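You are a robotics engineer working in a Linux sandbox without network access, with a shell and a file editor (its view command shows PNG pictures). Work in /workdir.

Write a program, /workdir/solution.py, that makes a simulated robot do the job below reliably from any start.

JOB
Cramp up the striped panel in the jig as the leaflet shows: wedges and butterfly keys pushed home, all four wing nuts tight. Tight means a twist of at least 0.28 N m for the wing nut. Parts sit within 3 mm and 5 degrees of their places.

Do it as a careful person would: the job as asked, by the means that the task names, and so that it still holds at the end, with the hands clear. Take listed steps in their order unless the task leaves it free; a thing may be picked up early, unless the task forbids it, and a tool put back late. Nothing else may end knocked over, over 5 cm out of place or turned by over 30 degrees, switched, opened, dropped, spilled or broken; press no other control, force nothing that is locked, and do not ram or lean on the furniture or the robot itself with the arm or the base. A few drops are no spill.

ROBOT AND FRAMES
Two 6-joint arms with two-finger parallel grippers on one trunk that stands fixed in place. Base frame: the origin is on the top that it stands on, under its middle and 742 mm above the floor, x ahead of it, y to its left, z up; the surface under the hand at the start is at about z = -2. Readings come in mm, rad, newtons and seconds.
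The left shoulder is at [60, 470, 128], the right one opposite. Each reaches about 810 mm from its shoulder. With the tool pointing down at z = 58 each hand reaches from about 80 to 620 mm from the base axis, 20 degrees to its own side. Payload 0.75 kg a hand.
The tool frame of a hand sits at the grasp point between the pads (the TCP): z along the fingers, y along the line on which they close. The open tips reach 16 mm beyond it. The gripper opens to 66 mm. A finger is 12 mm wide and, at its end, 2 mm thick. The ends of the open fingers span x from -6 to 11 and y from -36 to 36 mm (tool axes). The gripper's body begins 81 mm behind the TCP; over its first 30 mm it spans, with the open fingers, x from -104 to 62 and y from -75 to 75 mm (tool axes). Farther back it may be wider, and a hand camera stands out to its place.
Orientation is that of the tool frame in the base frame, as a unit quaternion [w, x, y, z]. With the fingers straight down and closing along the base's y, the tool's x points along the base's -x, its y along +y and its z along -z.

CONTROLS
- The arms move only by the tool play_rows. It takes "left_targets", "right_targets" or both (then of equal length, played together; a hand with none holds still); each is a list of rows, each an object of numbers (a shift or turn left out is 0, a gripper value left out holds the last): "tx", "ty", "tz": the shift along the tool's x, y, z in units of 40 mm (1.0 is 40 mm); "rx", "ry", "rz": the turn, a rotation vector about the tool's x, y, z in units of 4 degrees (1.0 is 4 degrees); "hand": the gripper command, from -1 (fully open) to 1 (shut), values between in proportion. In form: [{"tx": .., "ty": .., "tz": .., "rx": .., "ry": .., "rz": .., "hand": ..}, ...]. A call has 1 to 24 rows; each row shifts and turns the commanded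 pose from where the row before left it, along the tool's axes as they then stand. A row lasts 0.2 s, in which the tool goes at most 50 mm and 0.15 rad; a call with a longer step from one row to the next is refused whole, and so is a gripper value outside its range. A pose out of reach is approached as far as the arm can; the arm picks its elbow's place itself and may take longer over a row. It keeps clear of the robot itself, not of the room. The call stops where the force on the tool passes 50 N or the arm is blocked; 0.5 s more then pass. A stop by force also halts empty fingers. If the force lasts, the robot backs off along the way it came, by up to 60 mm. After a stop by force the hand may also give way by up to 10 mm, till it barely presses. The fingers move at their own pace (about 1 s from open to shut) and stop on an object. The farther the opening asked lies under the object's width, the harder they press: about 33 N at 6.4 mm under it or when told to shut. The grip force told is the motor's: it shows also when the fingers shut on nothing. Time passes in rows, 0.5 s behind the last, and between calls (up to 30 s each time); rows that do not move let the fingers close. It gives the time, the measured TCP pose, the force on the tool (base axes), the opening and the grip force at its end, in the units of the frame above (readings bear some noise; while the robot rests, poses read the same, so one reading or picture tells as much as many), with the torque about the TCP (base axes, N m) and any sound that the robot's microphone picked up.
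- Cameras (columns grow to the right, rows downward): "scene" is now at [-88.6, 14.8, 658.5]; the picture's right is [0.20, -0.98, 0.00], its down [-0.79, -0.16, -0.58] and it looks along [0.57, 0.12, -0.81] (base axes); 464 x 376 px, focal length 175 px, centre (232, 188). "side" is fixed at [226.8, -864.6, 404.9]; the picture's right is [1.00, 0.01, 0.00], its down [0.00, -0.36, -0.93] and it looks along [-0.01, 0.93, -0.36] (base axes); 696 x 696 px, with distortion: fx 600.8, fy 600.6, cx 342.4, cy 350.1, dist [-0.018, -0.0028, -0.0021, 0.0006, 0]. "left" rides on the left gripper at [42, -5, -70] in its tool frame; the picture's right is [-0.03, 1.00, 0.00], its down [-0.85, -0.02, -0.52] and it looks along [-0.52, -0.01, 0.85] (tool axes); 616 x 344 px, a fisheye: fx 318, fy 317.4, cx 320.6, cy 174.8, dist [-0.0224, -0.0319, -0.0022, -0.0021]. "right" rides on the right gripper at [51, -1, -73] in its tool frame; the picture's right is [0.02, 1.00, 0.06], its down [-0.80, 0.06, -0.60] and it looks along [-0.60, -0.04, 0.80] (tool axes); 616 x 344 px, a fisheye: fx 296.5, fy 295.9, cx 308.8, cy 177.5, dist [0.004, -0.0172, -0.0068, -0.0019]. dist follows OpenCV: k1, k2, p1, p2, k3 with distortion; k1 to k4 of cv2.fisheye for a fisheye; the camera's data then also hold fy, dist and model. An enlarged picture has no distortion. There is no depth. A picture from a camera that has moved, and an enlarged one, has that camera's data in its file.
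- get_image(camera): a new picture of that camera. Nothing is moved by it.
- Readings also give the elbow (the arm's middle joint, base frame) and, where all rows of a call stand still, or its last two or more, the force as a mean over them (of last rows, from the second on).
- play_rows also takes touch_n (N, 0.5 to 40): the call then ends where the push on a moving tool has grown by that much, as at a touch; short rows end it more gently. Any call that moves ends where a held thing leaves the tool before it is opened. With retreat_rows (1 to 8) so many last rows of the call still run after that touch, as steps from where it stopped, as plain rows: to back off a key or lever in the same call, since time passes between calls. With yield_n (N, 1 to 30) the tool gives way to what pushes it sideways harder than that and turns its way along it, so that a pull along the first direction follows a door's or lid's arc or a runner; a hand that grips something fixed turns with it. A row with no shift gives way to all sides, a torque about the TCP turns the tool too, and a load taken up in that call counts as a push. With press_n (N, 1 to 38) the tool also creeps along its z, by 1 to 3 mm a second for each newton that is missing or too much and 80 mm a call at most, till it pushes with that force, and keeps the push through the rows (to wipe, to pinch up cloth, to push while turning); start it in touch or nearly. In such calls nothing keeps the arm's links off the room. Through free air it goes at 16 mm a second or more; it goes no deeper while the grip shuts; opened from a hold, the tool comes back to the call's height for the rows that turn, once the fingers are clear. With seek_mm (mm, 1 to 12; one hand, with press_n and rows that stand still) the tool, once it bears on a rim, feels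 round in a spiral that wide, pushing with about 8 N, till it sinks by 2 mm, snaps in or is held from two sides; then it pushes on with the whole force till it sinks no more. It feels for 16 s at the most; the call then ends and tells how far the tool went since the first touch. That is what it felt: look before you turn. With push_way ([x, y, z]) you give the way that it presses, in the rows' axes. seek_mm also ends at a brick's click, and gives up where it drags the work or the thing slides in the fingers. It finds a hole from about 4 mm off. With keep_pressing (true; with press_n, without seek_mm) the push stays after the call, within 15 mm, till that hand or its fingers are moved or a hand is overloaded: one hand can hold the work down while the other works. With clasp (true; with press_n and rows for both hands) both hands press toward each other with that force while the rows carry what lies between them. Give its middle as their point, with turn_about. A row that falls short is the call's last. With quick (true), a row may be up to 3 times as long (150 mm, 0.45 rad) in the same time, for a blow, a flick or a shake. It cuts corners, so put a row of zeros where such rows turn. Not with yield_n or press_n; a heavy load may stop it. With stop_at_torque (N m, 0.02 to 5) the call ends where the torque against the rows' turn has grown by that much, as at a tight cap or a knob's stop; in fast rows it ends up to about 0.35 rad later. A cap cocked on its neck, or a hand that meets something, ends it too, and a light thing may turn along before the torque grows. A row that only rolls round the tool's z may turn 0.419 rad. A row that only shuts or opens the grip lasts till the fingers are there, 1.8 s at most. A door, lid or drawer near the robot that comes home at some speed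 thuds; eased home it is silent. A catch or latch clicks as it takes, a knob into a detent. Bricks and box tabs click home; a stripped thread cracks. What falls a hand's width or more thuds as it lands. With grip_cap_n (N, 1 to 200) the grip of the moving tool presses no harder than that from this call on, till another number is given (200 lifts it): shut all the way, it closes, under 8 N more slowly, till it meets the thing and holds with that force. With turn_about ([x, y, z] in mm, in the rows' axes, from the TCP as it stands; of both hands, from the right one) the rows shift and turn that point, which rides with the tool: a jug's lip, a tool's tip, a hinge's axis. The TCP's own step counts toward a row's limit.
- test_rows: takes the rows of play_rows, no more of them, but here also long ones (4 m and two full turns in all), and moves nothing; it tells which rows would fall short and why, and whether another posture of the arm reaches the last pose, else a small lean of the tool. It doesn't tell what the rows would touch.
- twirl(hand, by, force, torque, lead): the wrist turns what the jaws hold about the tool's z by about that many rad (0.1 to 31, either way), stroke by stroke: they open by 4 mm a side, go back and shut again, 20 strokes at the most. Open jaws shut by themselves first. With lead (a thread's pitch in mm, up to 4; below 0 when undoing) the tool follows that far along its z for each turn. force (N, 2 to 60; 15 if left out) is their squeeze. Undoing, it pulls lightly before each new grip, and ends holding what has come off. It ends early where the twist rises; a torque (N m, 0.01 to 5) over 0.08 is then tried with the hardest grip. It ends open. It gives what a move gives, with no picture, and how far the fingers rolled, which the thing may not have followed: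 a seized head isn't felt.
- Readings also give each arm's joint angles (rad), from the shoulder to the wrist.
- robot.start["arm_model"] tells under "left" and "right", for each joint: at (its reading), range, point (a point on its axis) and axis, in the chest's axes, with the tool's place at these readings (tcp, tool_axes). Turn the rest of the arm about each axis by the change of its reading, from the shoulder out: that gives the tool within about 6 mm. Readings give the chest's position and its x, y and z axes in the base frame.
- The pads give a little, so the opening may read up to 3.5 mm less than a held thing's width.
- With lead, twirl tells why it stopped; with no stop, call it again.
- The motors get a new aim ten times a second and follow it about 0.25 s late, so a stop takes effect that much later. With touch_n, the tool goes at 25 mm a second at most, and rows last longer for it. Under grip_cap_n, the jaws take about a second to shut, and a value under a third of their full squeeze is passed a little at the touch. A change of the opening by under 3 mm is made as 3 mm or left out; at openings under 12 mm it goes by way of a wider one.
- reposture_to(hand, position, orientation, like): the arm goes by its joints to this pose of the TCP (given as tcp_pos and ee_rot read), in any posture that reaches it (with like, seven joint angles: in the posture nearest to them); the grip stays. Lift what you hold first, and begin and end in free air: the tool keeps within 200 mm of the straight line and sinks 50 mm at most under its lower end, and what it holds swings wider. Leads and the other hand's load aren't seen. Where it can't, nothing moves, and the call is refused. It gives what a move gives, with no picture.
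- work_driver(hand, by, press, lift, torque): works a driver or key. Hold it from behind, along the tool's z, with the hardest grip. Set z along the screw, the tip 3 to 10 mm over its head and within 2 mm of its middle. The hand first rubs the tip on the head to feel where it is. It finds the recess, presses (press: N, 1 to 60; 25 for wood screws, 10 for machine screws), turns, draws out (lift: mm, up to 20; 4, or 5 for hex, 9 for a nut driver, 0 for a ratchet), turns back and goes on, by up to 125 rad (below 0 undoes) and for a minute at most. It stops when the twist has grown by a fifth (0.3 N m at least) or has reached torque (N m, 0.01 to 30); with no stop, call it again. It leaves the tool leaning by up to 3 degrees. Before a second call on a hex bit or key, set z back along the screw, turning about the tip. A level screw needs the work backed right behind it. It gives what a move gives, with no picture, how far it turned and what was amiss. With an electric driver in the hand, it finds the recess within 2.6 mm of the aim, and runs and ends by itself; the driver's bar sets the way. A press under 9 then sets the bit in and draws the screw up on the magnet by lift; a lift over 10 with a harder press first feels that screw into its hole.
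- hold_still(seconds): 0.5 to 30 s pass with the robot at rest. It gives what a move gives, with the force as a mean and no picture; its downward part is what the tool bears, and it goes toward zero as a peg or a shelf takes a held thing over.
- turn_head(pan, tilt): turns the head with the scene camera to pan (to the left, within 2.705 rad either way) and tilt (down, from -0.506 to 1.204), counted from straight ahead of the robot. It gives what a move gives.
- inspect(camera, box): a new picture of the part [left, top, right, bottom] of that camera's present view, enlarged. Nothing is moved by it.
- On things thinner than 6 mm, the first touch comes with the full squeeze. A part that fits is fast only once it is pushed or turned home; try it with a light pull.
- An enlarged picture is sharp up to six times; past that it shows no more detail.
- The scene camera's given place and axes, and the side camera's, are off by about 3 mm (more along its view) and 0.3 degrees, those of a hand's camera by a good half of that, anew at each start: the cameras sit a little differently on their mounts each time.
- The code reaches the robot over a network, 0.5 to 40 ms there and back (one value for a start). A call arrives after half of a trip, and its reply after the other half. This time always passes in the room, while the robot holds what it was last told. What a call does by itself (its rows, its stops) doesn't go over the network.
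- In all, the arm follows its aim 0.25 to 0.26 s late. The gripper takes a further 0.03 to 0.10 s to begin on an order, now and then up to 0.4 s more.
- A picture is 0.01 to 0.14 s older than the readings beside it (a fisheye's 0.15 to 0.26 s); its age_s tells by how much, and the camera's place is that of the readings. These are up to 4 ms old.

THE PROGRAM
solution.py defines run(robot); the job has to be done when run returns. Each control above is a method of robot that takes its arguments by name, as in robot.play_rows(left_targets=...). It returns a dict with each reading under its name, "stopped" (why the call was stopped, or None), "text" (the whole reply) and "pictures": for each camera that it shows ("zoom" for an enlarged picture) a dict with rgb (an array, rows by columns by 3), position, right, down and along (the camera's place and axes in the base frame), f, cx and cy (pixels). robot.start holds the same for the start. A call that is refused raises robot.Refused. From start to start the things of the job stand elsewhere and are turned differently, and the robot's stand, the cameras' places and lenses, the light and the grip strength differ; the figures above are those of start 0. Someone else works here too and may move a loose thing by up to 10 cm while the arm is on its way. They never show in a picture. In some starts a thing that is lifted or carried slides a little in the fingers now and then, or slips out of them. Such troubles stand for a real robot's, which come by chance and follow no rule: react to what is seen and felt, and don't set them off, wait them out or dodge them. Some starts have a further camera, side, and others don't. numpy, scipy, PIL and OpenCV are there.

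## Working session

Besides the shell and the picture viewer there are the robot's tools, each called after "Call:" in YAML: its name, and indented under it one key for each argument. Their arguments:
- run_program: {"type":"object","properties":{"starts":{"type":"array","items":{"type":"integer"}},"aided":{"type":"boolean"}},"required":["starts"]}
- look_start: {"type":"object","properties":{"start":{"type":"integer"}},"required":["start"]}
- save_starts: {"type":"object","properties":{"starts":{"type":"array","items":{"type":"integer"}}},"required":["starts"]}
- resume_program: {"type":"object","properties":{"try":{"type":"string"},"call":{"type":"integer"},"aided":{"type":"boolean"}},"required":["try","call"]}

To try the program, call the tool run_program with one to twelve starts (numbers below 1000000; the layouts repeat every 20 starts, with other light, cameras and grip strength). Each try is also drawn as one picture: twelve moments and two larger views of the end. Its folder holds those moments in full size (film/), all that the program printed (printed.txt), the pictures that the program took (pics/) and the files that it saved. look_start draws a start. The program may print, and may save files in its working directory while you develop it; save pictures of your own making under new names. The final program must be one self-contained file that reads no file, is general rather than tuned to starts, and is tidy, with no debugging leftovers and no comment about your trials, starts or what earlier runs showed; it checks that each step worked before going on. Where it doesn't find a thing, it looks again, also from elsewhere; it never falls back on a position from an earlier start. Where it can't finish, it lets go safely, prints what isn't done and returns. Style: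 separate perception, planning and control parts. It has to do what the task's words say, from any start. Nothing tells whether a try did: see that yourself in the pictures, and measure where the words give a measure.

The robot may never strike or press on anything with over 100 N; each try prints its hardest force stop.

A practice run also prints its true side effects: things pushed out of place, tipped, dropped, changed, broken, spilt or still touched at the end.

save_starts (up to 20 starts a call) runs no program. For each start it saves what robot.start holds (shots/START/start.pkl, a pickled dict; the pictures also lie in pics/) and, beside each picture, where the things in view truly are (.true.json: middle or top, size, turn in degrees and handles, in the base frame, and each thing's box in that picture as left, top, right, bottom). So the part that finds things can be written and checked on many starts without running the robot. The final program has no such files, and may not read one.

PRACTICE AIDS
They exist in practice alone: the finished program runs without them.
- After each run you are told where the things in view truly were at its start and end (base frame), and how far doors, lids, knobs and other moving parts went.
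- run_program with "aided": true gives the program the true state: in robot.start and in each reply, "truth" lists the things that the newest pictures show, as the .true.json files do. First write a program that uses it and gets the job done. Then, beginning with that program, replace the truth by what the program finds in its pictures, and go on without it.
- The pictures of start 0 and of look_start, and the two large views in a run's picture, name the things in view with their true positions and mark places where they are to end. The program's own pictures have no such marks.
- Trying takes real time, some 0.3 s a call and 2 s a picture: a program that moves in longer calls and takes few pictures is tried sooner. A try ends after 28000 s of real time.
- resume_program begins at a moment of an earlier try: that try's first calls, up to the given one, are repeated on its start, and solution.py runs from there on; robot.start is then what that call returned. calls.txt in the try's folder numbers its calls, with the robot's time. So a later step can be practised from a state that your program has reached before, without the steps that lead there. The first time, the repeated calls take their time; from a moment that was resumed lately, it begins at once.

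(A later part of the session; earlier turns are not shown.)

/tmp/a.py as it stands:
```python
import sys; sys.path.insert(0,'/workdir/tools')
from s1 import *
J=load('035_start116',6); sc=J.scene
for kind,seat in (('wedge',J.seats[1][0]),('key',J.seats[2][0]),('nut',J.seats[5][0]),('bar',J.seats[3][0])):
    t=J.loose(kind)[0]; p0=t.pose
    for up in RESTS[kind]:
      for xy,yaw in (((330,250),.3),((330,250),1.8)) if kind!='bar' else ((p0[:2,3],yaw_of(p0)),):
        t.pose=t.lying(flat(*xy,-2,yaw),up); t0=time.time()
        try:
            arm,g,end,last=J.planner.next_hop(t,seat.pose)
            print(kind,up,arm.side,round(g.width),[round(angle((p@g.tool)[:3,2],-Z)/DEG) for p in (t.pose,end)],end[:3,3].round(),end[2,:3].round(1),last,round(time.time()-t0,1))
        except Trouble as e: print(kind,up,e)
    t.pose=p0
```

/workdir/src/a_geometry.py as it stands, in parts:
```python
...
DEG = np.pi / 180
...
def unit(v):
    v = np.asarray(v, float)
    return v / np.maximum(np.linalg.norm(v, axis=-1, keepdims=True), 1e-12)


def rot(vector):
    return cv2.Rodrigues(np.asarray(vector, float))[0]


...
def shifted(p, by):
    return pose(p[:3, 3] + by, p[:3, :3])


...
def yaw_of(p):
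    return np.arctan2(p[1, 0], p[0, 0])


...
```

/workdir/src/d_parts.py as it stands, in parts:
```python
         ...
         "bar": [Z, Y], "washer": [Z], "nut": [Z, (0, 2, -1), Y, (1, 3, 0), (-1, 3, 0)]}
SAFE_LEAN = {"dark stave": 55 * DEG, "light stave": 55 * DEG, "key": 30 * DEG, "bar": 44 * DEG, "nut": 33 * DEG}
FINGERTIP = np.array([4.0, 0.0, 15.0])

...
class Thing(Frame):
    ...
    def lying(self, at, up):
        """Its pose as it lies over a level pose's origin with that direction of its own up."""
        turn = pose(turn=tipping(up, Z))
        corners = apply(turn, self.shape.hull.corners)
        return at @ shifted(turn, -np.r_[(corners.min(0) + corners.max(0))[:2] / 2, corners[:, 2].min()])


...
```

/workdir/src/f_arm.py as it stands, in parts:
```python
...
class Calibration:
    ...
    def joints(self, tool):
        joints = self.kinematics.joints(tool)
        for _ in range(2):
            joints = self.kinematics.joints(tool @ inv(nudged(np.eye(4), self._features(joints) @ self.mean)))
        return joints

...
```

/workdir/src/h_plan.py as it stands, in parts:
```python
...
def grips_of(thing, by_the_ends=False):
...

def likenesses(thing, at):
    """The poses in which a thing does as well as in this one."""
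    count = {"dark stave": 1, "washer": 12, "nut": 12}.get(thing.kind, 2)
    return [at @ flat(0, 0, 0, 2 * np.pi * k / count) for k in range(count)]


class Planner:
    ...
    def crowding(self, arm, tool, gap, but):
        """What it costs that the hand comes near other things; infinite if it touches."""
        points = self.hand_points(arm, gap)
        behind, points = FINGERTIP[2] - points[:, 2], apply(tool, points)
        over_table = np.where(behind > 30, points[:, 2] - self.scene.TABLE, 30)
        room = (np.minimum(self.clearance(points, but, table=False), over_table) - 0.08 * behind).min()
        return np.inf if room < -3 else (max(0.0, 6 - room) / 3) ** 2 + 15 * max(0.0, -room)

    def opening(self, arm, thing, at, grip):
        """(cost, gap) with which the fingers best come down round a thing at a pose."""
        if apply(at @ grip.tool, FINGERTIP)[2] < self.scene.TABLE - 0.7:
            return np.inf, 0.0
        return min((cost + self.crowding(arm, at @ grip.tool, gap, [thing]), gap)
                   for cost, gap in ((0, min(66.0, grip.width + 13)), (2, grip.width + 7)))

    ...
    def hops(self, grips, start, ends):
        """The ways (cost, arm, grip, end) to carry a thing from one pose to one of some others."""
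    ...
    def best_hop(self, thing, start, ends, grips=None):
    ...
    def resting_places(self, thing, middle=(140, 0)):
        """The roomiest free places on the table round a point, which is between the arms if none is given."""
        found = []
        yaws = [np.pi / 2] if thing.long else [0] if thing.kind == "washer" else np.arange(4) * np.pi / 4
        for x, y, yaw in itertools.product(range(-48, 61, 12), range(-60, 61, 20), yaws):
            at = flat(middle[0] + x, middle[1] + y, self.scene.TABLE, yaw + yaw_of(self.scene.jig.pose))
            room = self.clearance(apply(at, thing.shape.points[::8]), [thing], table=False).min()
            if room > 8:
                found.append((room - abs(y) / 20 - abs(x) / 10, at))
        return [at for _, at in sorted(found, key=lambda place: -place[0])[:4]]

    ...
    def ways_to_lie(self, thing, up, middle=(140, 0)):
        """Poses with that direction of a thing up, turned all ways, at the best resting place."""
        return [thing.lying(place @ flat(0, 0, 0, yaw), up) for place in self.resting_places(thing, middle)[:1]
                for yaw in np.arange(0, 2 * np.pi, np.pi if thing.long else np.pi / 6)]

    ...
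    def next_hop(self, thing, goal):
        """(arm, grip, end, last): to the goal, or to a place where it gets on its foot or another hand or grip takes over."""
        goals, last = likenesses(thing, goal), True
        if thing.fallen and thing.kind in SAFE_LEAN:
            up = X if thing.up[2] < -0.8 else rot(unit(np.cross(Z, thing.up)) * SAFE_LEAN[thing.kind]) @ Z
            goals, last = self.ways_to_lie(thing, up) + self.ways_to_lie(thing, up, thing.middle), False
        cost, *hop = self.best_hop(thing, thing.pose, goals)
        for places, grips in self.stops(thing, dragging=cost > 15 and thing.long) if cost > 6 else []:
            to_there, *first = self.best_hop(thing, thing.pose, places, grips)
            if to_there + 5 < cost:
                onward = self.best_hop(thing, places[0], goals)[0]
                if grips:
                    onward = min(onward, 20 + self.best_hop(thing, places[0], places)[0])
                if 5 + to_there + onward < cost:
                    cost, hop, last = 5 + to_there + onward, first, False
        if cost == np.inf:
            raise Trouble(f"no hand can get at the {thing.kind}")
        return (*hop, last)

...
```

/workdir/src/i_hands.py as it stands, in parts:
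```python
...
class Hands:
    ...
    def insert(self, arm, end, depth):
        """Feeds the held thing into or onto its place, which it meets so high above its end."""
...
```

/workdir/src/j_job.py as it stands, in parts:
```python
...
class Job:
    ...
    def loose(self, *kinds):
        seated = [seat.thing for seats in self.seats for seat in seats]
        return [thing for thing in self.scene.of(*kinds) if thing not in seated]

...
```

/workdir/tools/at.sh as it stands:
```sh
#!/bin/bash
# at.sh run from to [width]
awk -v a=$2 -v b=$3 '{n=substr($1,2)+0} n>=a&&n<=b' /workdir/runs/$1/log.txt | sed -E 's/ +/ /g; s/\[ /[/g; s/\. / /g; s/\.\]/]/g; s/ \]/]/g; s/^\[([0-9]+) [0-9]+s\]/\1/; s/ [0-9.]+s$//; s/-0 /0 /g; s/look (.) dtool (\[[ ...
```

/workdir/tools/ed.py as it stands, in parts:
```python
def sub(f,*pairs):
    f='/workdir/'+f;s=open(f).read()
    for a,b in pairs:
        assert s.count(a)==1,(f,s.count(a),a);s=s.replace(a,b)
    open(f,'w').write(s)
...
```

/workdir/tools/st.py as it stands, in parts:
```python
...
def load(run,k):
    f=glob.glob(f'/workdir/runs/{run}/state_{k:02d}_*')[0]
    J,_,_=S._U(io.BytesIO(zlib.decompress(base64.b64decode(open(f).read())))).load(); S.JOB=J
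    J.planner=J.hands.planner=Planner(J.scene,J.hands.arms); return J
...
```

```bash
cd /workdir && cat > /tmp/b.py <<'E'
import sys; sys.path.insert(0,'/workdir/tools')
from s1 import *
J=load('035_start116',6); sc=J.scene; P=J.planner
t=J.loose('bar')[0]; t.pose=t.lying(t.pose,Y); G=grips_of(t); print(len(G),t.place, P.best_hop(t,t.pose,[t.pose])[0])
up=rot(unit(np.cross(Z, t.up)) * SAFE_LEAN[t.kind]) @ Z
for m in ((140,0),t.middle):
    E=P.ways_to_lie(t,up,m); print([e[:3,3].round() for e in E])
    for c,a,g,e in P.hops(G,t.pose,E)[:3]: print(c,a.side,P.crowding(a,shifted(e@g.tool,12*Z),g.width+4,[t]),P.opening(a,t,t.pose,g))
    for e in E:
        for a in P.arms: print(a.kinematics.joints(e@G[12].tool))
E
python /tmp/b.py
```

```text
50 [ 378.9  -319.38   10.91] 0.6121886626323554
[array([132.,  -1.,   7.]), array([148.,   1.,   7.])]
11.080579126682947 right inf (0.0, np.float64(35.089798403794305))
11.161493142966497 right inf (0.0, np.float64(35.089798403794305))
11.538251034797183 right inf (0.0, np.float64(35.089798403794305))
[-1.72  0.71  1.4   0.79  1.38 -0.56]
[ 1.73  0.58  1.64 -0.9   1.16 -2.62]
[-1.09  0.73  1.36 -0.75  1.45 -2.53]
[ 1.13  0.86  1.09  0.66  1.66 -0.66]
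[]
```

```bash
cd /workdir && python - <<'E'
import sys; sys.path.insert(0,'/workdir/tools')
from ed import *
sub('src/h_plan.py',('''        if thing.fallen and thing.kind in SAFE_LEAN:
            up = X if thing.up[2] < -0.8 else rot(unit(np.cross(Z, thing.up)) * SAFE_LEAN[thing.kind]) @ Z
''','''        if (up := better_side(thing)) is not None:
'''),('''def likenesses(''','''def better_side(thing):
    """The direction of a fallen thing that is to be up as it is let go again; None if it can be taken as it lies."""
    if thing.kind == "wedge":
        return np.sign(thing.up[0]) * X + Y if abs(thing.up[0]) > 0.8 else None
    if thing.fallen:
        return X if thing.up[2] < -0.8 else rot(unit(np.cross(Z, thing.up)) * SAFE_LEAN[thing.kind]) @ Z


def likenesses('''),
('''        yaws = [np.pi / 2] if thing.long else [0] if thing.kind == "washer" else np.arange(4) * np.pi / 4
''','''        square = yaw_of(self.scene.jig.pose)
        yaws = [square + np.pi / 2, yaw_of(thing.pose)] if thing.long else square + np.arange(4) * np.pi / 4
'''),('yaw + yaw_of(self.scene.jig.pose))','yaw)'))
sub('src/d_parts.py',('"bar": 44 * DEG, ','"bar": 44 * DEG,\n             "washer": 45 * DEG, '))
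E
python tools/mk.py last=26 extra=exp/drop.py; python /tmp/a.py | grep "wedge\|bar"
```

```text
wedge (0, 1, 0.07) left 28 [32, 50] [228. -39.  18.] [-0.   0.1  1. ] True 0.7
wedge (0, 1, 0.07) left 28 [48, 34] [228. -39.  18.] [-0.   0.1  1. ] True 0.7
wedge [1. 0. 0.] left 15 [0, 45] [335. 283.  13.] [0.7 0.7 0. ] False 1.5
wedge [1. 0. 0.] left 15 [0, 45] [335. 283.  13.] [0.7 0.7 0. ] False 1.5
bar [0. 0. 1.] right 26 [12, 12] [295.  29.  48.] [-0. -0.  1.] True 0.0
bar [0. 1. 0.] right 22 [0, 46] [ 416. -338.    7.] [0.  0.7 0.7] False 0.5
```

Call:
run_program:
  starts: [101,103,106,113,115,116,119,120]

```text
start 101: the program ran to its end; ended at 1275 s after 882 calls; force stops 0; side effects: none; picture: runs/036_start101/film.png
truly, at the start (base frame, mm): dark stave middle [122.0, 174.0, 0.0], turned -90.0 degrees; light stave middle [411.0, 310.0, 0.0], turned -91.0 degrees; dark stave middle [274.0, 276.0, 0.0], turned -68.0 degrees; butterfly key middle [475.0, 26.0, 2.0], turned -87.0 degrees; butterfly key middle [453.0, 123.0, 2.0], turned -104.0 degrees; butterfly key middle [551.0, 273.0, 2.0], turned -116.0 degrees; butterfly key middle [494.0, 281.0, 2.0], turned -90.0 degrees; clamping bar middle [356.0, -298.0, 2.0], turned -7.0 degrees; clamping bar middle [365.0, -397.0, 2.0], turned -8.0 degrees; red wedge middle [448.0, -522.0, 35.0], turned 75.0 degrees; red wedge middle [432.0, -584.0, 35.0], turned 75.0 degrees; thick washer middle [341.0, -494.0, 10.0], turned 62.0 degrees; thick washer middle [325.0, -556.0, 10.0], turned 72.0 degrees; thick washer middle [393.0, -508.0, 10.0], turned 66.0 degrees; thick washer middle [378.0, -570.0, 10.0], turned 74.0 degrees; wing nut middle [225.0, -470.0, 10.0], turned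 138.0 degrees
truly, at the end (base frame, mm): dark stave middle [278.0, -98.0, 32.0], turned -92.0 degrees; light stave middle [327.0, -100.0, 32.0], turned -92.0 degrees; dark stave middle [376.0, -102.0, 32.0], turned 88.0 degrees; butterfly key middle [305.0, -38.0, 43.0], turned -93.0 degrees; butterfly key middle [352.0, -80.0, 43.0], turned -92.0 degrees; butterfly key middle [350.0, -162.0, 43.0], turned -93.0 degrees; butterfly key middle [302.0, -120.0, 43.0], turned 88.0 degrees; clamping bar middle [322.0, -207.0, 53.0], turned -2.0 degrees; clamping bar middle [332.0, 6.0, 53.0], turned -2.0 degrees; red wedge middle [247.0, -144.0, 43.0], turned 88.0 degrees; red wedge middle [250.0, -53.0, 43.0], turned 88.0 degrees; thick washer middle [231.0, 9.0, 66.0], turned -77.0 degrees; thick washer middle [423.0, -210.0, 66.0], turned -70.0 degrees; thick washer middle [427.0, -477.0, -7.0], turned 70.0 degrees; thick washer middle [431.0, 1.0, 66.0], turned 147.0 degrees; wing nut middle [423.0, -210.0, 84.0], turned -171.0 degrees
DROP 51 dark stave [276. 264. 215.]
TROUBLE 54 dropped
DROP 109 light stave [417. 283. 133.]
TROUBLE 112 dropped
DROP 285 key [265.  45. 123.]
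TROUBLE 288 dropped
DROP 559 washer [ 459. -422.   68.]
TROUBLE 562 dropped
TROUBLE 663 the washer is not where it was
TROUBLE 686 the washer is not where it was
TROUBLE 706 the washer is not where it was
TROUBLE 733 something is in the right hand's way
GIVEUP 733 washer
DROP 743 nut [ 310. -464.   65.]
TROUBLE 746 dropped
DONE 882 1626

start 103: the program ran to its end; ended at 1464 s after 989 calls; force stops 0; side effects: none; picture: runs/036_start103/film.png
truly, at the start (base frame, mm): dark stave middle [154.0, 161.0, 10.0], turned -93.0 degrees; light stave middle [289.0, 321.0, 10.0], turned -76.0 degrees; dark stave middle [446.0, 258.0, 10.0], turned -102.0 degrees; butterfly key middle [486.0, 56.0, 12.0], turned -50.0 degrees; butterfly key middle [494.0, 130.0, 12.0], turned -80.0 degrees; butterfly key middle [593.0, 264.0, 12.0], turned -69.0 degrees; butterfly key middle [567.0, 174.0, 12.0], turned -88.0 degrees; clamping bar middle [412.0, -287.0, 12.0], turned 0.0 degrees; clamping bar middle [325.0, -370.0, 12.0], turned 7.0 degrees; red wedge middle [458.0, -481.0, 46.0], turned 84.0 degrees; red wedge middle [451.0, -548.0, 46.0], turned 84.0 degrees; thick washer middle [343.0, -469.0, 21.0], turned 77.0 degrees; thick washer middle [336.0, -536.0, 21.0], turned 75.0 degrees; thick washer middle [400.0, -476.0, 21.0], turned -89.0 degrees; thick washer middle [393.0, -542.0, 21.0], turned -77.0 degrees; wing nut middle [223.0, -478.0, 20.0], turned -49.0 degrees
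truly, at the end (base frame, mm): dark stave middle [272.0, -79.0, 43.0], turned -94.0 degrees; light stave middle [323.0, -82.0, 43.0], turned 86.0 degrees; dark stave middle [375.0, -85.0, 43.0], turned 86.0 degrees; butterfly key middle [297.0, -102.0, 55.0], turned 86.0 degrees; butterfly key middle [351.0, -62.0, 55.0], turned -94.0 degrees; butterfly key middle [345.0, -148.0, 55.0], turned 86.0 degrees; butterfly key middle [302.0, -16.0, 55.0], turned -94.0 degrees; clamping bar middle [329.0, 29.0, 65.0], turned 177.0 degrees; clamping bar middle [317.0, -192.0, 65.0], turned -4.0 degrees; red wedge middle [237.0, -125.0, 55.0], turned 86.0 degrees; red wedge middle [243.0, -30.0, 55.0], turned 86.0 degrees; thick washer middle [225.0, 35.0, 79.0], turned -76.0 degrees; thick washer middle [420.0, -200.0, 79.0], turned 75.0 degrees; thick washer middle [211.0, -186.0, 79.0], turned -139.0 degrees; thick washer middle [435.0, 22.0, 79.0], turned 133.0 degrees; wing nut middle [211.0, -186.0, 100.0], turned 126.0 degrees
DROP 158 wedge [262. -39. 132.]
TROUBLE 162 dropped
DROP 257 key [275.   9. 125.]
TROUBLE 260 dropped
DROP 539 washer [ 494. -103.  102.]
TROUBLE 543 dropped
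TROUBLE 657 something is in the right hand's way
TROUBLE 683 something is in the right hand's way
DROP 743 nut [ 396. -451.   74.]
TROUBLE 746 dropped
TROUBLE 789 the nut is not in the fingers
TROUBLE 837 the right arm would be at full stretch
DONE 989 1813

start 106: the program ran to its end; ended at 1171 s after 772 calls; force stops 0; side effects: none; picture: runs/036_start106/film.png
truly, at the start (base frame, mm): dark stave middle [257.0, 272.0, 6.0], turned -123.0 degrees; light stave middle [137.0, 262.0, 6.0], turned -103.0 degrees; dark stave middle [392.0, 283.0, 6.0], turned -112.0 degrees; butterfly key middle [542.0, 144.0, 8.0], turned -57.0 degrees; butterfly key middle [556.0, 218.0, 8.0], turned -115.0 degrees; butterfly key middle [559.0, 265.0, 8.0], turned -83.0 degrees; butterfly key middle [515.0, 323.0, 8.0], turned -68.0 degrees; clamping bar middle [276.0, -269.0, 8.0], turned -8.0 degrees; clamping bar middle [373.0, -352.0, 8.0], turned -9.0 degrees; red wedge middle [455.0, -429.0, 41.0], turned -83.0 degrees; red wedge middle [462.0, -494.0, 41.0], turned 96.0 degrees; thick washer middle [345.0, -442.0, 17.0], turned 80.0 degrees; thick washer middle [352.0, -506.0, 17.0], turned 104.0 degrees; thick washer middle [399.0, -436.0, 17.0], turned -89.0 degrees; thick washer middle [407.0, -500.0, 17.0], turned -89.0 degrees; wing nut middle [223.0, -454.0, 17.0], turned -56.0 degrees
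truly, at the end (base frame, mm): dark stave middle [271.0, -70.0, 38.0], turned -90.0 degrees; light stave middle [321.0, -70.0, 38.0], turned 90.0 degrees; dark stave middle [370.0, -70.0, 38.0], turned 90.0 degrees; butterfly key middle [295.0, -91.0, 50.0], turned -90.0 degrees; butterfly key middle [296.0, -8.0, 50.0], turned -90.0 degrees; butterfly key middle [345.0, -132.0, 50.0], turned 90.0 degrees; butterfly key middle [346.0, -49.0, 50.0], turned -90.0 degrees; clamping bar middle [319.0, 35.0, 59.0], turned 180.0 degrees; clamping bar middle [415.0, -50.0, 56.0], turned -3.0 degrees; red wedge middle [241.0, -24.0, 50.0], turned 90.0 degrees; red wedge middle [241.0, -116.0, 50.0], turned 90.0 degrees; thick washer middle [344.0, -442.0, 17.0], turned 80.0 degrees; thick washer middle [351.0, -507.0, 17.0], turned 104.0 degrees; thick washer middle [399.0, -436.0, 17.0], turned -89.0 degrees; thick washer middle [406.0, -500.0, 17.0], turned -89.0 degrees; wing nut middle [223.0, -455.0, 17.0], turned -56.0 degrees
DROP 170 wedge [237. -30. 109.]
TROUBLE 174 dropped
DROP 257 key [341. -53. 118.]
TROUBLE 261 dropped
DROP 449 bar [343.   2. 116.]
TROUBLE 452 dropped
TROUBLE 573 no loose bar is to be seen
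TROUBLE 639 no loose bar is to be seen
TROUBLE 704 no loose bar is to be seen
TROUBLE 770 no loose bar is to be seen
FAIL 770 Trouble('no loose bar is to be seen')

start 113: the program ran to its end; ended at 1284 s after 905 calls; force stops 0; side effects: none; picture: runs/036_start113/film.png
truly, at the start (base frame, mm): dark stave middle [229.0, 492.0, 9.0], turned -72.0 degrees; light stave middle [461.0, 422.0, 9.0], turned -111.0 degrees; dark stave middle [342.0, 461.0, 9.0], turned -93.0 degrees; butterfly key middle [498.0, 325.0, 11.0], turned -86.0 degrees; butterfly key middle [553.0, 374.0, 11.0], turned -84.0 degrees; butterfly key middle [560.0, 439.0, 11.0], turned -74.0 degrees; butterfly key middle [626.0, 461.0, 11.0], turned -80.0 degrees; clamping bar middle [461.0, -108.0, 11.0], turned -9.0 degrees; clamping bar middle [193.0, -148.0, 11.0], turned -9.0 degrees; red wedge middle [471.0, -325.0, 45.0], turned 90.0 degrees; red wedge middle [471.0, -392.0, 45.0], turned 90.0 degrees; thick washer middle [358.0, -325.0, 20.0], turned 80.0 degrees; thick washer middle [357.0, -391.0, 20.0], turned 92.0 degrees; thick washer middle [414.0, -326.0, 20.0], turned 103.0 degrees; thick washer middle [414.0, -391.0, 20.0], turned -102.0 degrees; wing nut middle [261.0, -312.0, 19.0], turned 98.0 degrees
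truly, at the end (base frame, mm): dark stave middle [292.0, 102.0, 42.0], turned -96.0 degrees; light stave middle [342.0, 97.0, 42.0], turned 84.0 degrees; dark stave middle [393.0, 91.0, 42.0], turned 84.0 degrees; butterfly key middle [370.0, 115.0, 54.0], turned -96.0 degrees; butterfly key middle [315.0, 78.0, 54.0], turned -96.0 degrees; butterfly key middle [360.0, 31.0, 54.0], turned -97.0 degrees; butterfly key middle [324.0, 162.0, 54.0], turned 84.0 degrees; clamping bar middle [331.0, -11.0, 63.0], turned -7.0 degrees; clamping bar middle [355.0, 205.0, 63.0], turned 173.0 degrees; red wedge middle [256.0, 59.0, 53.0], turned 84.0 degrees; red wedge middle [266.0, 153.0, 53.0], turned 84.0 degrees; thick washer middle [433.0, -23.0, 77.0], turned -44.0 degrees; thick washer middle [252.0, 217.0, 77.0], turned 93.0 degrees; thick washer middle [457.0, 194.0, 77.0], turned 10.0 degrees; thick washer middle [333.0, -140.0, 1.0], turned -146.0 degrees; wing nut middle [252.0, 217.0, 98.0], turned 34.0 degrees
DROP 153 wedge [ 451. -270.  108.]
TROUBLE 156 dropped
DROP 260 key [370. 114.  76.]
TROUBLE 264 dropped
DROP 501 washer [292. -97. 110.]
TROUBLE 504 dropped
TROUBLE 660 the washer is not where it was
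TROUBLE 678 no hand can get at the washer
TROUBLE 693 no hand can get at the washer
TROUBLE 706 no hand can get at the washer
GIVEUP 706 washer
DROP 714 nut [ 287. -381.  103.]
TROUBLE 717 dropped
TROUBLE 802 the nut is not where it was
DONE 905 1663

start 115: the program ran to its end; ended at 1557 s after 1024 calls; force stops 0; side effects: none; picture: runs/036_start115/film.png
truly, at the start (base frame, mm): dark stave middle [169.0, 216.0, 10.0], turned -58.0 degrees; light stave middle [335.0, 251.0, 10.0], turned -86.0 degrees; dark stave middle [451.0, 234.0, 10.0], turned -104.0 degrees; butterfly key middle [503.0, 25.0, 12.0], turned -89.0 degrees; butterfly key middle [505.0, 138.0, 12.0], turned -149.0 degrees; butterfly key middle [608.0, 205.0, 12.0], turned -81.0 degrees; butterfly key middle [578.0, 321.0, 12.0], turned -91.0 degrees; clamping bar middle [369.0, -310.0, 12.0], turned -1.0 degrees; clamping bar middle [386.0, -405.0, 12.0], turned -9.0 degrees; red wedge middle [477.0, -507.0, 48.0], turned 84.0 degrees; red wedge middle [470.0, -576.0, 48.0], turned 84.0 degrees; thick washer middle [358.0, -495.0, 21.0], turned -87.0 degrees; thick washer middle [350.0, -564.0, 21.0], turned -102.0 degrees; thick washer middle [418.0, -500.0, 21.0], turned 65.0 degrees; thick washer middle [410.0, -569.0, 21.0], turned 76.0 degrees; wing nut middle [252.0, -484.0, 21.0], turned -6.0 degrees
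truly, at the end (base frame, mm): dark stave middle [379.0, -113.0, 44.0], turned 84.0 degrees; light stave middle [326.0, -108.0, 44.0], turned -96.0 degrees; dark stave middle [273.0, -103.0, 44.0], turned -96.0 degrees; butterfly key middle [305.0, -39.0, 57.0], turned -96.0 degrees; butterfly key middle [346.0, -177.0, 57.0], turned -96.0 degrees; butterfly key middle [296.0, -128.0, 57.0], turned -96.0 degrees; butterfly key middle [354.0, -89.0, 59.0], turned -96.0 degrees; clamping bar middle [313.0, -224.0, 67.0], turned -6.0 degrees; clamping bar middle [336.0, 6.0, 67.0], turned -5.0 degrees; red wedge middle [235.0, -149.0, 57.0], turned 84.0 degrees; red wedge middle [245.0, -51.0, 57.0], turned 84.0 degrees; thick washer middle [229.0, 16.0, 82.0], turned 67.0 degrees; thick washer middle [422.0, -233.0, 82.0], turned -68.0 degrees; thick washer middle [205.0, -212.0, 82.0], turned -109.0 degrees; thick washer middle [444.0, -5.0, 82.0], turned 78.0 degrees; wing nut middle [229.0, 17.0, 103.0], turned -174.0 degrees
TROUBLE 56 the dark stave is not where it was
DROP 214 wedge [ 484. -371.  132.]
TROUBLE 217 dropped
DROP 305 key [402.  94. 125.]
TROUBLE 308 dropped
TROUBLE 322 no hand can have a look
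TROUBLE 337 the key is not where it was
TROUBLE 399 the key is not in its place
DROP 642 washer [ 503. -119.  109.]
TROUBLE 645 dropped
DROP 784 nut [ 496. -145.  102.]
TROUBLE 788 dropped
TROUBLE 841 the right arm would be at full stretch
TROUBLE 978 the nut is not in the fingers
TROUBLE 996 no hand can get at the nut
TROUBLE 1011 no hand can get at the nut
TROUBLE 1024 no hand can get at the nut
GIVEUP 1024 nut
DONE 1024 2033

start 116: the program ran to its end; ended at 1140 s after 726 calls; force stops 0; side effects: none; picture: runs/036_start116/film.png
truly, at the start (base frame, mm): dark stave middle [92.0, 221.0, 5.0], turned -80.0 degrees; light stave middle [213.0, 244.0, 5.0], turned -107.0 degrees; dark stave middle [313.0, 303.0, 5.0], turned -96.0 degrees; butterfly key middle [338.0, 135.0, 7.0], turned -53.0 degrees; butterfly key middle [439.0, 113.0, 7.0], turned -103.0 degrees; butterfly key middle [447.0, 216.0, 7.0], turned -94.0 degrees; butterfly key middle [448.0, 408.0, 7.0], turned -105.0 degrees; clamping bar middle [446.0, -251.0, 7.0], turned 16.0 degrees; clamping bar middle [374.0, -333.0, 7.0], turned 4.0 degrees; red wedge middle [491.0, -447.0, 39.0], turned 84.0 degrees; red wedge middle [484.0, -510.0, 39.0], turned 84.0 degrees; thick washer middle [383.0, -435.0, 15.0], turned -95.0 degrees; thick washer middle [376.0, -498.0, 15.0], turned -105.0 degrees; thick washer middle [437.0, -441.0, 15.0], turned -120.0 degrees; thick washer middle [430.0, -505.0, 15.0], turned -85.0 degrees; wing nut middle [293.0, -410.0, 15.0], turned 79.0 degrees
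truly, at the end (base frame, mm): dark stave middle [253.0, -80.0, 37.0], turned -83.0 degrees; light stave middle [301.0, -74.0, 37.0], turned -83.0 degrees; dark stave middle [349.0, -68.0, 37.0], turned 97.0 degrees; butterfly key middle [280.0, -97.0, 48.0], turned 97.0 degrees; butterfly key middle [333.0, -131.0, 48.0], turned -83.0 degrees; butterfly key middle [323.0, -51.0, 48.0], turned -83.0 degrees; butterfly key middle [270.0, -17.0, 48.0], turned -83.0 degrees; clamping bar middle [289.0, 29.0, 57.0], turned -173.0 degrees; clamping bar middle [417.0, -37.0, 44.0], turned 12.0 degrees; red wedge middle [219.0, -40.0, 48.0], turned 97.0 degrees; red wedge middle [229.0, -128.0, 48.0], turned -83.0 degrees; thick washer middle [382.0, -435.0, 15.0], turned -95.0 degrees; thick washer middle [375.0, -498.0, 15.0], turned -105.0 degrees; thick washer middle [436.0, -441.0, 15.0], turned -120.0 degrees; thick washer middle [429.0, -505.0, 15.0], turned -85.0 degrees; wing nut middle [292.0, -410.0, 15.0], turned 79.0 degrees
DROP 173 wedge [228. -41. 111.]
TROUBLE 177 dropped
DROP 296 key [343. -35. 123.]
TROUBLE 300 dropped
TROUBLE 450 the key is not where it was
DROP 547 bar [324.  -4. 111.]
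TROUBLE 550 dropped
TROUBLE 579 no hand can have a look
TROUBLE 656 no loose bar is to be seen
TROUBLE 675 the bar is not where it was
TROUBLE 697 no hand can have a look
TROUBLE 707 no hand can get at the bar
TROUBLE 724 the bar is not where it was
FAIL 724 Trouble('the bar is not where it was')

start 119: the program ran to its end; ended at 254 s after 198 calls; force stops 0; side effects: none; picture: runs/036_start119/film.png
truly, at the start (base frame, mm): dark stave middle [241.0, 490.0, 1.0], turned -89.0 degrees; light stave middle [354.0, 483.0, 1.0], turned -103.0 degrees; dark stave middle [449.0, 403.0, 1.0], turned -102.0 degrees; butterfly key middle [561.0, 313.0, 3.0], turned -70.0 degrees; butterfly key middle [650.0, 360.0, 3.0], turned -134.0 degrees; butterfly key middle [531.0, 384.0, 3.0], turned -135.0 degrees; butterfly key middle [662.0, 467.0, 3.0], turned -79.0 degrees; clamping bar middle [407.0, -130.0, 3.0], turned -15.0 degrees; clamping bar middle [283.0, -161.0, 3.0], turned -8.0 degrees; red wedge middle [523.0, -340.0, 38.0], turned 75.0 degrees; red wedge middle [506.0, -404.0, 38.0], turned 75.0 degrees; thick washer middle [413.0, -309.0, 12.0], turned -112.0 degrees; thick washer middle [395.0, -374.0, 12.0], turned 58.0 degrees; thick washer middle [468.0, -324.0, 12.0], turned -88.0 degrees; thick washer middle [450.0, -388.0, 12.0], turned -133.0 degrees; wing nut middle [290.0, -281.0, 12.0], turned -109.0 degrees
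truly, at the end (base frame, mm): dark stave middle [308.0, 96.0, 35.0], turned -95.0 degrees; light stave middle [359.0, 92.0, 35.0], turned -95.0 degrees; dark stave middle [410.0, 87.0, 35.0], turned 85.0 degrees; butterfly key middle [561.0, 313.0, 3.0], turned -70.0 degrees; butterfly key middle [650.0, 360.0, 3.0], turned -134.0 degrees; butterfly key middle [531.0, 384.0, 3.0], turned -135.0 degrees; butterfly key middle [662.0, 467.0, 3.0], turned -79.0 degrees; clamping bar middle [407.0, -130.0, 3.0], turned -15.0 degrees; clamping bar middle [283.0, -161.0, 3.0], turned -8.0 degrees; red wedge middle [512.0, -129.0, 23.0], turned -122.0 degrees; red wedge middle [506.0, -404.0, 38.0], turned 75.0 degrees; thick washer middle [413.0, -310.0, 12.0], turned -112.0 degrees; thick washer middle [395.0, -374.0, 12.0], turned 58.0 degrees; thick washer middle [467.0, -325.0, 12.0], turned -88.0 degrees; thick washer middle [450.0, -388.0, 12.0], turned -134.0 degrees; wing nut middle [290.0, -281.0, 12.0], turned -109.0 degrees
TROUBLE 69 the light stave is not where it was
DROP 177 wedge [ 409. -138.  109.]
TROUBLE 180 dropped
FAIL 198 IndexError('list index out of range')

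start 120: the program ran to its end; ended at 1731 s after 1251 calls; force stops 1, the hardest at 50 N; side effects: none; picture: runs/036_start120/film.png
truly, at the start (base frame, mm): dark stave middle [321.0, 483.0, 8.0], turned 99.0 degrees; light stave middle [201.0, 456.0, 8.0], turned 96.0 degrees; dark stave middle [475.0, 392.0, 8.0], turned -91.0 degrees; butterfly key middle [514.0, 216.0, 10.0], turned -75.0 degrees; butterfly key middle [604.0, 380.0, 10.0], turned -90.0 degrees; butterfly key middle [552.0, 336.0, 10.0], turned -131.0 degrees; butterfly key middle [552.0, 459.0, 10.0], turned -80.0 degrees; clamping bar middle [352.0, -114.0, 10.0], turned -9.0 degrees; clamping bar middle [304.0, -187.0, 10.0], turned -15.0 degrees; red wedge middle [356.0, -305.0, 44.0], turned 80.0 degrees; red wedge middle [344.0, -371.0, 44.0], turned 80.0 degrees; thick washer middle [242.0, -284.0, 19.0], turned -121.0 degrees; thick washer middle [230.0, -351.0, 19.0], turned 81.0 degrees; thick washer middle [299.0, -295.0, 19.0], turned -87.0 degrees; thick washer middle [287.0, -361.0, 19.0], turned 96.0 degrees; wing nut middle [132.0, -276.0, 19.0], turned -137.0 degrees
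truly, at the end (base frame, mm): dark stave middle [392.0, 88.0, 41.0], turned 83.0 degrees; light stave middle [341.0, 93.0, 41.0], turned 83.0 degrees; dark stave middle [290.0, 99.0, 41.0], turned -97.0 degrees; butterfly key middle [313.0, 75.0, 53.0], turned -97.0 degrees; butterfly key middle [323.0, 160.0, 53.0], turned 83.0 degrees; butterfly key middle [369.0, 112.0, 53.0], turned 83.0 degrees; butterfly key middle [360.0, 27.0, 53.0], turned -97.0 degrees; clamping bar middle [355.0, 203.0, 63.0], turned -6.0 degrees; clamping bar middle [327.0, -16.0, 63.0], turned -6.0 degrees; red wedge middle [265.0, 151.0, 53.0], turned -97.0 degrees; red wedge middle [254.0, 56.0, 53.0], turned 83.0 degrees; thick washer middle [224.0, -5.0, 77.0], turned 121.0 degrees; thick washer middle [230.0, -355.0, 19.0], turned 80.0 degrees; thick washer middle [432.0, -27.0, 77.0], turned 131.0 degrees; thick washer middle [432.0, -27.0, 81.0], turned -109.0 degrees; wing nut middle [250.0, 216.0, 97.0], turned 33.0 degrees
DROP 301 key [444. 175. 125.]
TROUBLE 304 dropped
TROUBLE 369 the left arm was stopped: stopped in row 12 (left hand): the force on the tool passed its limit at 50 N (the r
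DROP 615 washer [ 298. -242.  119.]
TROUBLE 618 dropped
TROUBLE 643 the washer is not where it was
TROUBLE 741 the washer is not in its place
TROUBLE 805 the washer is not in its place
GIVEUP 805 washer
TROUBLE 840 the washer is not in its place
TROUBLE 887 the washer is not in its place
TROUBLE 941 the washer is not in its place
TROUBLE 986 the washer is not in its place
GIVEUP 986 washer
DROP 1069 nut [140.   0.  65.]
TROUBLE 1073 dropped
TROUBLE 1093 the nut is not where it was
DONE 1251 2342
```

```bash
cd /workdir && tools/at.sh 036_start120 300 372 150 | grep -v " way \| bear\| gap" | tail -22; echo; tools/at.sh 036_start120 615 760 170 | grep "SEEK\|HOP\|STEP\|TROUBLE\|CHECK\|^7[34]"
```

```text
321 HOP key [466 301 -2] [0 0 1] left cost 0 w 38 leans [0, 0] to [372 116 42] True
323 l [0.3 -0.4 -0.4 0 0.2 0] jig 0.71/231 key 0.66/102 [0.4 0.5 -0.1 0 0 0.5] injig [99.6 218.9 -0.1 0 0 27.9]
324 settle 1 True [0.3 1.4 -0.9] [0 0.2 -0.2] bend 1.39
325 l [0.3 -0.2 -0.5 0.1 0.1 0] jig 0.66/166 key 0.70/129 [0.2 0.3 -0.1 0 0 -0.2] injig [99.7 219.2 -0.2 0 0 27.7]
328 settle 3 True [-0.2 0.3 -0.8] [-0.2 -0.2 0] bend 1.42
331 l [0.3 -0.3 -0.3 0 0 -0] jig 0.73/266 held 0.67/135 [0.6 0 -1 -0.3 -0.2 0.2] injig [99.4 219.6 28.3 0 -0.2 27.9]
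334 l [0.1 -0.5 -0.3 -0.1 0.1 -0] jig 0.82/378 held 0.65/135 [0.2 0 -0.2 0 -0.1 -0] injig [26.4 22.6 81.3 0.4 -0.2 -89.9]
335 settle 1 True [0.1 -0.6 -0.4] [0 0.1 0.2] bend 1.18
336 l [0 0.1 0.2 0 0 0] jig 0.82/344 held 0.61/138 [-0.2 -0.1 0.1 0 0.2 -0.1] injig [26.4 21.3 59 0.2 0.2 -90.3]
337 settle 1 True [0.4 -0.3 0.7] [0 0.3 -0] bend 1.18
341 l [-0.2 -0.3 0 0 0 0] jig 0.78/330 held 0.57/142 [-0.7 0.2 0.4 0.3 1.7 -0.1] injig [25.2 22.1 52.9 1.6 1.4 -90.2]
345 l [0.2 -0.1 0.2 0 0 -0] jig 0.79/333 held 0.64/131 [0.2 -0.1 -0.3 0.2 -0.2 0.1] injig [25.5 21.9 52.8 -0.1 0.3 -90.2]
356 l [0.3 -0.4 -0.1 -0.1 0.1 -0] jig 0.84/369 key 0.69/115 [-0.3 -0.2 0.1 -0.1 0.1 0.1] injig [25.7 21.8 52.7 0 -0.6 -90]
356 CHECK key [-0.4 0.2 8.6] 0.6
358 l [0.1 -0.2 0.1 0 0 -0] jig 0.85/416
360 settle 2 True [-0.1 -0.2 0.2] [0.1 0.2 -0] bend 1.16
364 l [0.1 -0.2 -0.2 -0.1 0.1 -0] jig 0.86/395 key 0.43/83 [1.1 2 3.5 -0.2 0.2 -0] injig [27.8 20.7 47.6 -0.1 -0.3 -89.9]
364 CHECK key [1.7 -0.8 3.6] 0.3
366 l [0 0.1 0.1 0 0 0] jig 0.86/396
368 settle 2 True [-0.2 0.2 0.1] [0.1 0.1 -0.1] bend 1.16
369 TEXT ['stopped in row 12 (left hand): the force on the tool passed its limit at 50 N (the readings are from after the stop); the commanded pose is
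369 TROUBLE the left arm was stopped: stopped in row 12 (left hand): the force on the tool passed its limit at 50 N (the readings are from after the s

618 TROUBLE dropped
636 SEEK washer [590 -75 61] 1 False
639 SEEK washer [296 -245 58] 7 (array([199.1, -226.1, 1.8]), array([0.69, -0.07, 0.72]), (0.7616906914311162, 36))
639 HOP washer [299 -291 17] [0 0 1] right cost 0 w 24 leans [6, 6] to [140 0 -2] False
643 TROUBLE the washer is not where it was
662 SEEK washer [723 -514 62] 1 False
666 SEEK washer [302 -298 82] 7 (array([184.5, -321.6, 47.5]), array([0.56, 0.22, 0.8]), (0.6186579823784923, 37))
666 HOP washer [299 -291 17] [0 0 1] right cost 0 w 24 leans [6, 6] to [140 0 -2] False
683 HOP washer [141 -1 -2] [0 0 1] left cost 0 w 24 leans [12, 12] to [461 196 75] True
730 bear [0 0 -3] off [-0.5 0.2 -1.5] [0.1 0.1 0] F [3.1 -2.8 3.3] gap 22.3
731 bear [0 0 -1] off [-0.2 -0.1 5.2] [-0.1 -0.1 0] F [6.3 -3.2 10.8] gap 22.3
732 bear [0 0 -2] off [-0.7 -0.6 5.3] [-0.3 -0.1 0.1] F [5.9 -2.4 11.3] gap 22.3
733 bear [0 0 -4] off [0 0.3 5.3] [-0.4 -0.2 0.1] F [6.6 -2.2 15.3] gap 22.3
734 bear [0 0 -6] off [0.3 -0.9 5.4] [-0.6 -0.1 0.1] F [-0.5 1.1 13] gap 22.3
735 bear [0 0 -8] off [-0.6 -0.3 5.3] [-0.6 -0.1 0.1] F [2.6 -0.7 16.5] gap 22.3
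736 bear [0 0 -10] off [0.5 -0.2 5.3] [-0.6 -0.1 0] F [-0.1 1.5 15.2] gap 22.3
737 bear [0 0 -1] off [-0.3 -0.5 5.3] [-0.4 -0.2 -0.1] F [-2.4 0.9 6.8] gap 22.3
738 bear [0 0 -1] off [0 0 0.1] [0 0 0] F [5.7 -3.8 6.1] gap 22.3
739 gap 29.3 -> 29.2 0.0 N
741 l [0.3 -0.4 0.9 0.1 0 -0.1] jig 0.69/634 washer 0.81/72 [0.8 0.4 4.2 0.1 0 -0] injig [105.2 111.5 82.2 0.1 0.2 180]
741 TROUBLE the washer is not in its place
742 way l [[320, 445, 290]]
760 SEEK washer [587 -74 61] 1 False
```

```bash
cd /workdir && tools/at.sh 036_start120 346 400 130 | grep "bear\|CHECK\|STEP" | head -24; tools/at.sh 036_start120 695 730 170 | grep -v settle | head -24; python tools/show.py 036_start120 639 666 741 k=0.6
```

```text
346 bear [0 0 -6] off [-2.2 2.4 -0.3] [0.6 0.4 -0] F [-10.1 12.4 8.9] gap 36.3
347 bear [0 0 -1] off [0.2 0.1 8.8] [-0.1 -0.3 0.1] F [2.9 -3.2 17.3] gap 36.3
348 bear [0 0 -4] off [0.6 -0.3 8.5] [-0.4 -0.5 0.1] F [1.4 -0.8 18.7] gap 36.3
349 bear [0 0 -8] off [-0.3 0.3 8.5] [-0.5 -0.5 0.1] F [-5.8 7.1 20.2] gap 36.3
350 bear [0 0 -12] off [0.8 0.5 8.6] [-0.5 -0.4 0.1] F [-0.8 3.2 25.5] gap 36.3
351 bear [0 0 -16] off [0.2 -0.4 8.6] [-0.5 -0.4 0.1] F [2.7 -2.1 32.8] gap 36.3
352 bear [0 0 -21] off [-0.2 0.3 8.6] [-0.6 -0.4 0.1] F [-0.2 1.1 34.1] gap 36.3
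353 bear [0 0 -2] off [-0.1 -0.2 -0.1] [0.1 -0.1 0] F [-4 5 6.2] gap 36.3
356 CHECK key [-0.4 0.2 8.6] 0.6
361 bear [0 0 -18] off [3.3 0.5 3.9] [-0.8 -0.2 -0.1] F [2.9 -2.9 24.3] gap 0.0
362 bear [0 0 -0] off [2.9 0.4 -1.1] [-0.4 0.1 0.1] F [-3.4 4.7 -1.9] gap 0.0
364 CHECK key [1.7 -0.8 3.6] 0.3
373 CHECK key [0.2 -0.7 -0.3] 0.4
390 CHECK key [0.1 -0.4 -1] 0.5
390 STEP 9 push_home [('key', array([26., -65]))] real 760
696 l [-0.3 -0.8 -0.3 0.1 0.1 -0.1] jig 0.66/227 held 0.88/83 [-0.4 0 1.6 1.4 0.1 -0.2] injig [-191.4 -126.7 30.3 -0.3 -1.6 -119.3]
696 way l [[142, -7, 150], [459, 194, 150], [459, 194, 125]]
699 l [0.3 -1.1 2.3 0.1 0 -0.1] jig 0.61/590 held 0.84/83 [-0.4 -0.5 -0.6 0 0.2 -0.1] injig [105.1 112 114.3 0.5 0.3 179.6]
701 l [0.4 0 0.2 0 0 -0] jig 0.59/549 held 0.85/81 [0.5 0.1 0.8 0 0.1 0.2] injig [106.5 112.6 95.6 0.2 0 -180]
709 bear [0 0 -3] off [0.9 0 5.6] [-0.2 0 -0.1] F [4.8 0.8 25.7] gap 22.3
710 bear [0 0 -3.5] off [2.4 0.4 5.6] [-0.5 0 -0] F [-2 3.6 23.1] gap 22.3
711 bear [0 0 -4] off [2.3 -1.5 5.7] [-0.5 0 0.2] F [7.7 -2.4 27.2] gap 22.3
712 l [0.3 0 1 0.1 0 -0.1] jig 0.59/550 held 0.80/82 [-0.2 -0.7 0.7 1.3 -0.7 0] injig [107.4 112.6 94.4 -0.4 -2.4 -180]
713 bear [0 0 -4.5] off [2.7 1.3 5.3] [-0.6 -0.2 -0.4] F [-1.6 3.6 23.1] gap 22.3
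714 bear [0 0 -5] off [4.4 0.8 5.3] [-0.9 0 -0.2] F [3.5 -0.3 25.9] gap 22.3
715 bear [0 0 -5.5] off [2.6 0.7 5.3] [-0.9 0 -0] F [-3.6 4 23.2] gap 22.3
716 l [-0.2 0 0.1 0 0 -0] jig 0.62/547 held 0.79/85 [-0.2 0.1 0.2 -0.1 -0.2 0] injig [107.3 112.4 94.5 0.9 -0.6 -179.8]
717 bear [0 0 -6] off [3.6 2 5.4] [-0.7 0.2 -0.4] F [1.6 2.9 26.8] gap 22.3
719 l [0 -0.3 0.5 0 0.1 -0] jig 0.64/548 held 0.79/84 [0 -0.3 -0.2 0.2 -0.1 0] injig [105.6 113.3 97.7 0.2 0.7 -179.8]
727 l [0.4 -0.4 0.7 0 0 -0.1] jig 0.61/507 held 0.81/84 [0 0 0.1 -0.1 -0.1 0.1] injig [105.4 112.2 90.5 0.6 -1.6 179.6]
729 l [0.1 0 0 0 0 -0] jig 0.61/493 held 0.79/85 [-0.1 0.1 0.2 0.1 0 -0.1] injig [105.9 112 93.4 0.1 -1.3 179.8]
730 bear [0 0 -3] off [-0.5 0.2 -1.5] [0.1 0.1 0] F [3.1 -2.8 3.3] gap 22.3
```

View /workdir/view/a.png

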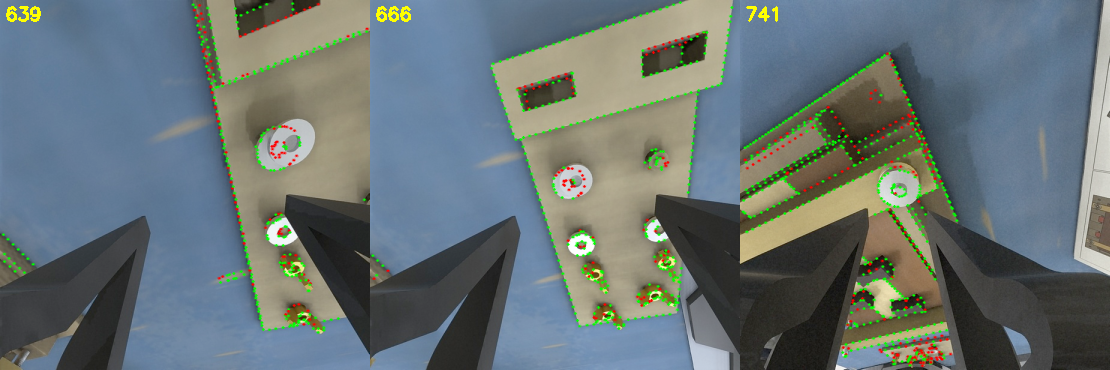

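```bash
cd /workdir && f(){ tools/at.sh 036_start$1 $2 $3 150 | grep "SEEK\|HOP\|TROUBLE" | sed 's/array//g' | head -${4:-12}; echo; }; f 101 562 735 16; f 113 504 680; f 115 788 1000 22; f 119 180 200;  f 106 452 520 5; f 116 550 730 30 | grep -v False
```

```text
562 TROUBLE dropped
581 SEEK washer [422 -471 60] 1 (([423.6, -473.5, -2.2]), ([-0.04, -0.24, 0.97]), (0.9013403416043433, 49))
581 HOP washer [373 -565 16] [0 0 1] right cost 0 w 23 leans [18, 18] to [427 4 71] True
607 HOP washer [336 -490 16] [0 0 1] right cost 0 w 23 leans [0, 0] to [228 11 71] True
635 HOP washer [320 -552 16] [0 0 1] right cost 0 w 23 leans [0, 0] to [419 -207 71] True
660 HOP washer [424 -474 -4] [0 -0.2 1] right cost 3 w 23 leans [32, 18] to [220 -199 71] True
663 TROUBLE the washer is not where it was
681 SEEK washer [423 -471 57] 1 (([423.8, -473.8, -2.8]), ([-0.03, -0.25, 0.97]), (0.9039182666190397, 48))
681 HOP washer [424 -474 -5] [0 -0.3 1] right cost 3 w 23 leans [40, 25] to [220 -199 71] True
686 TROUBLE the washer is not where it was
704 SEEK washer [424 -472 59] 1 (([423.7, -473.7, -2.7]), ([-0.02, -0.24, 0.97]), (0.8877360407545032, 47))
704 HOP washer [424 -474 -5] [0 -0.2 1] right cost 3 w 23 leans [38, 25] to [220 -199 71] True
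706 TROUBLE the washer is not where it was
724 SEEK washer [425 -472 59] 1 (([423.6, -473.7, -2.4]), ([-0.01, -0.23, 0.97]), (0.8968478041250394, 47))
724 HOP washer [424 -474 -4] [0 -0.2 1] right cost 3 w 23 leans [31, 18] to [220 -199 71] True
733 TROUBLE something is in the right hand's way

504 TROUBLE dropped
522 SEEK washer [332 -146 54] 1 (([332.9, -143 , -2.2]), ([-0.05, -0.31, 0.95]), (0.8921149044158924, 54))
522 HOP washer [415 -329 17] [0 0 1] right cost 0 w 23 leans [0, 0] to [140 0 -2] False
538 HOP washer [140 -1 -2] [0 0 1] left cost 0 w 23 leans [12, 12] to [457 193 74] True
571 HOP washer [357 -394 17] [0 0 1] right cost 0 w 23 leans [0, 0] to [140 0 -2] False
587 HOP washer [140 -1 -2] [0 0 1] left cost 0 w 23 leans [12, 12] to [252 216 74] True
614 HOP washer [357 -328 17] [0 0 1] right cost 0 w 23 leans [18, 18] to [432 -24 74] True
658 HOP washer [333 -144 -4] [0 -0.3 0.9] right cost 3 w 23 leans [3, 18] to [227 -1 74] True
660 TROUBLE the washer is not where it was
678 SEEK washer [334 -143 57] 1 (([334.6, -140.2, -4]), ([-0.03, -0.35, 0.94]), (0.8720275783559834, 55))
678 TROUBLE no hand can get at the washer

788 TROUBLE dropped
807 SEEK nut [460 -203 56] 1 (([461.4, -202 , 6.3]), ([0.32, 0.95, 0]), (0.7678996571677249, 102))
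807 HOP nut [296 -498 8] [0 0 1] right cost 0 w 40 leans [25, 25] to [444 -2 90] True
841 TROUBLE the right arm would be at full stretch
865 HOP nut [379 -327 -2] [0 0 1] right cost 0 w 40 leans [25, 25] to [444 -2 90] True
896 HOP nut [252 -482 8] [0 0 1] right cost 0 w 40 leans [6, 6] to [228 20 90] True
928 HOP nut [224 -527 8] [0 0 1] right cost 0 w 40 leans [6, 6] to [422 -231 90] True
964 HOP nut [473 -203 6] [0.3 1 0] right cost 0.0 w 23 leans [24, 24] to [127 -1 6] False
978 TROUBLE the nut is not in the fingers
996 SEEK nut [457 -212 59] 1 (([455.9, -203.5, 6.3]), ([0.32, 0.95, 0]), (0.510153834241995, 65))
996 TROUBLE no hand can get at the nut

180 TROUBLE dropped
198 SEEK wedge [580 -164 58] 1 (([503.4, -117.9, 19]), ([-0.47, 0.88, -0.02]), (0.6233446863009477, 93))

452 TROUBLE dropped
471 SEEK bar [14 367 103] 1 False
475 SEEK bar [343 0 149] 7 False
480 SEEK bar [530 -54 100] 1 False
483 SEEK bar [536 -191 99] 1 False

550 TROUBLE dropped
579 TROUBLE no hand can have a look
617 HOP bar [450 -249 -2] [0 0 1] right cost 0 w 26 leans [12, 12] to [295 29 48] True
656 TROUBLE no loose bar is to be seen
672 HOP bar [437 -46 -2] [0 0 1] right cost 0 w 26 leans [6, 6] to [319 -176 48] True
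675 TROUBLE the bar is not where it was
697 TROUBLE no hand can have a look
707 SEEK bar [8 -362 102] 1 (([9.4, -349.9, 5.2]), ([-0.01, 1 , -0.08]), (0.7236838814014115, 218))
707 TROUBLE no hand can get at the bar
722 HOP bar [437 -46 -2] [0 0 1] right cost 0 w 26 leans [6, 6] to [319 -176 48] True
724 TROUBLE the bar is not where it was
```

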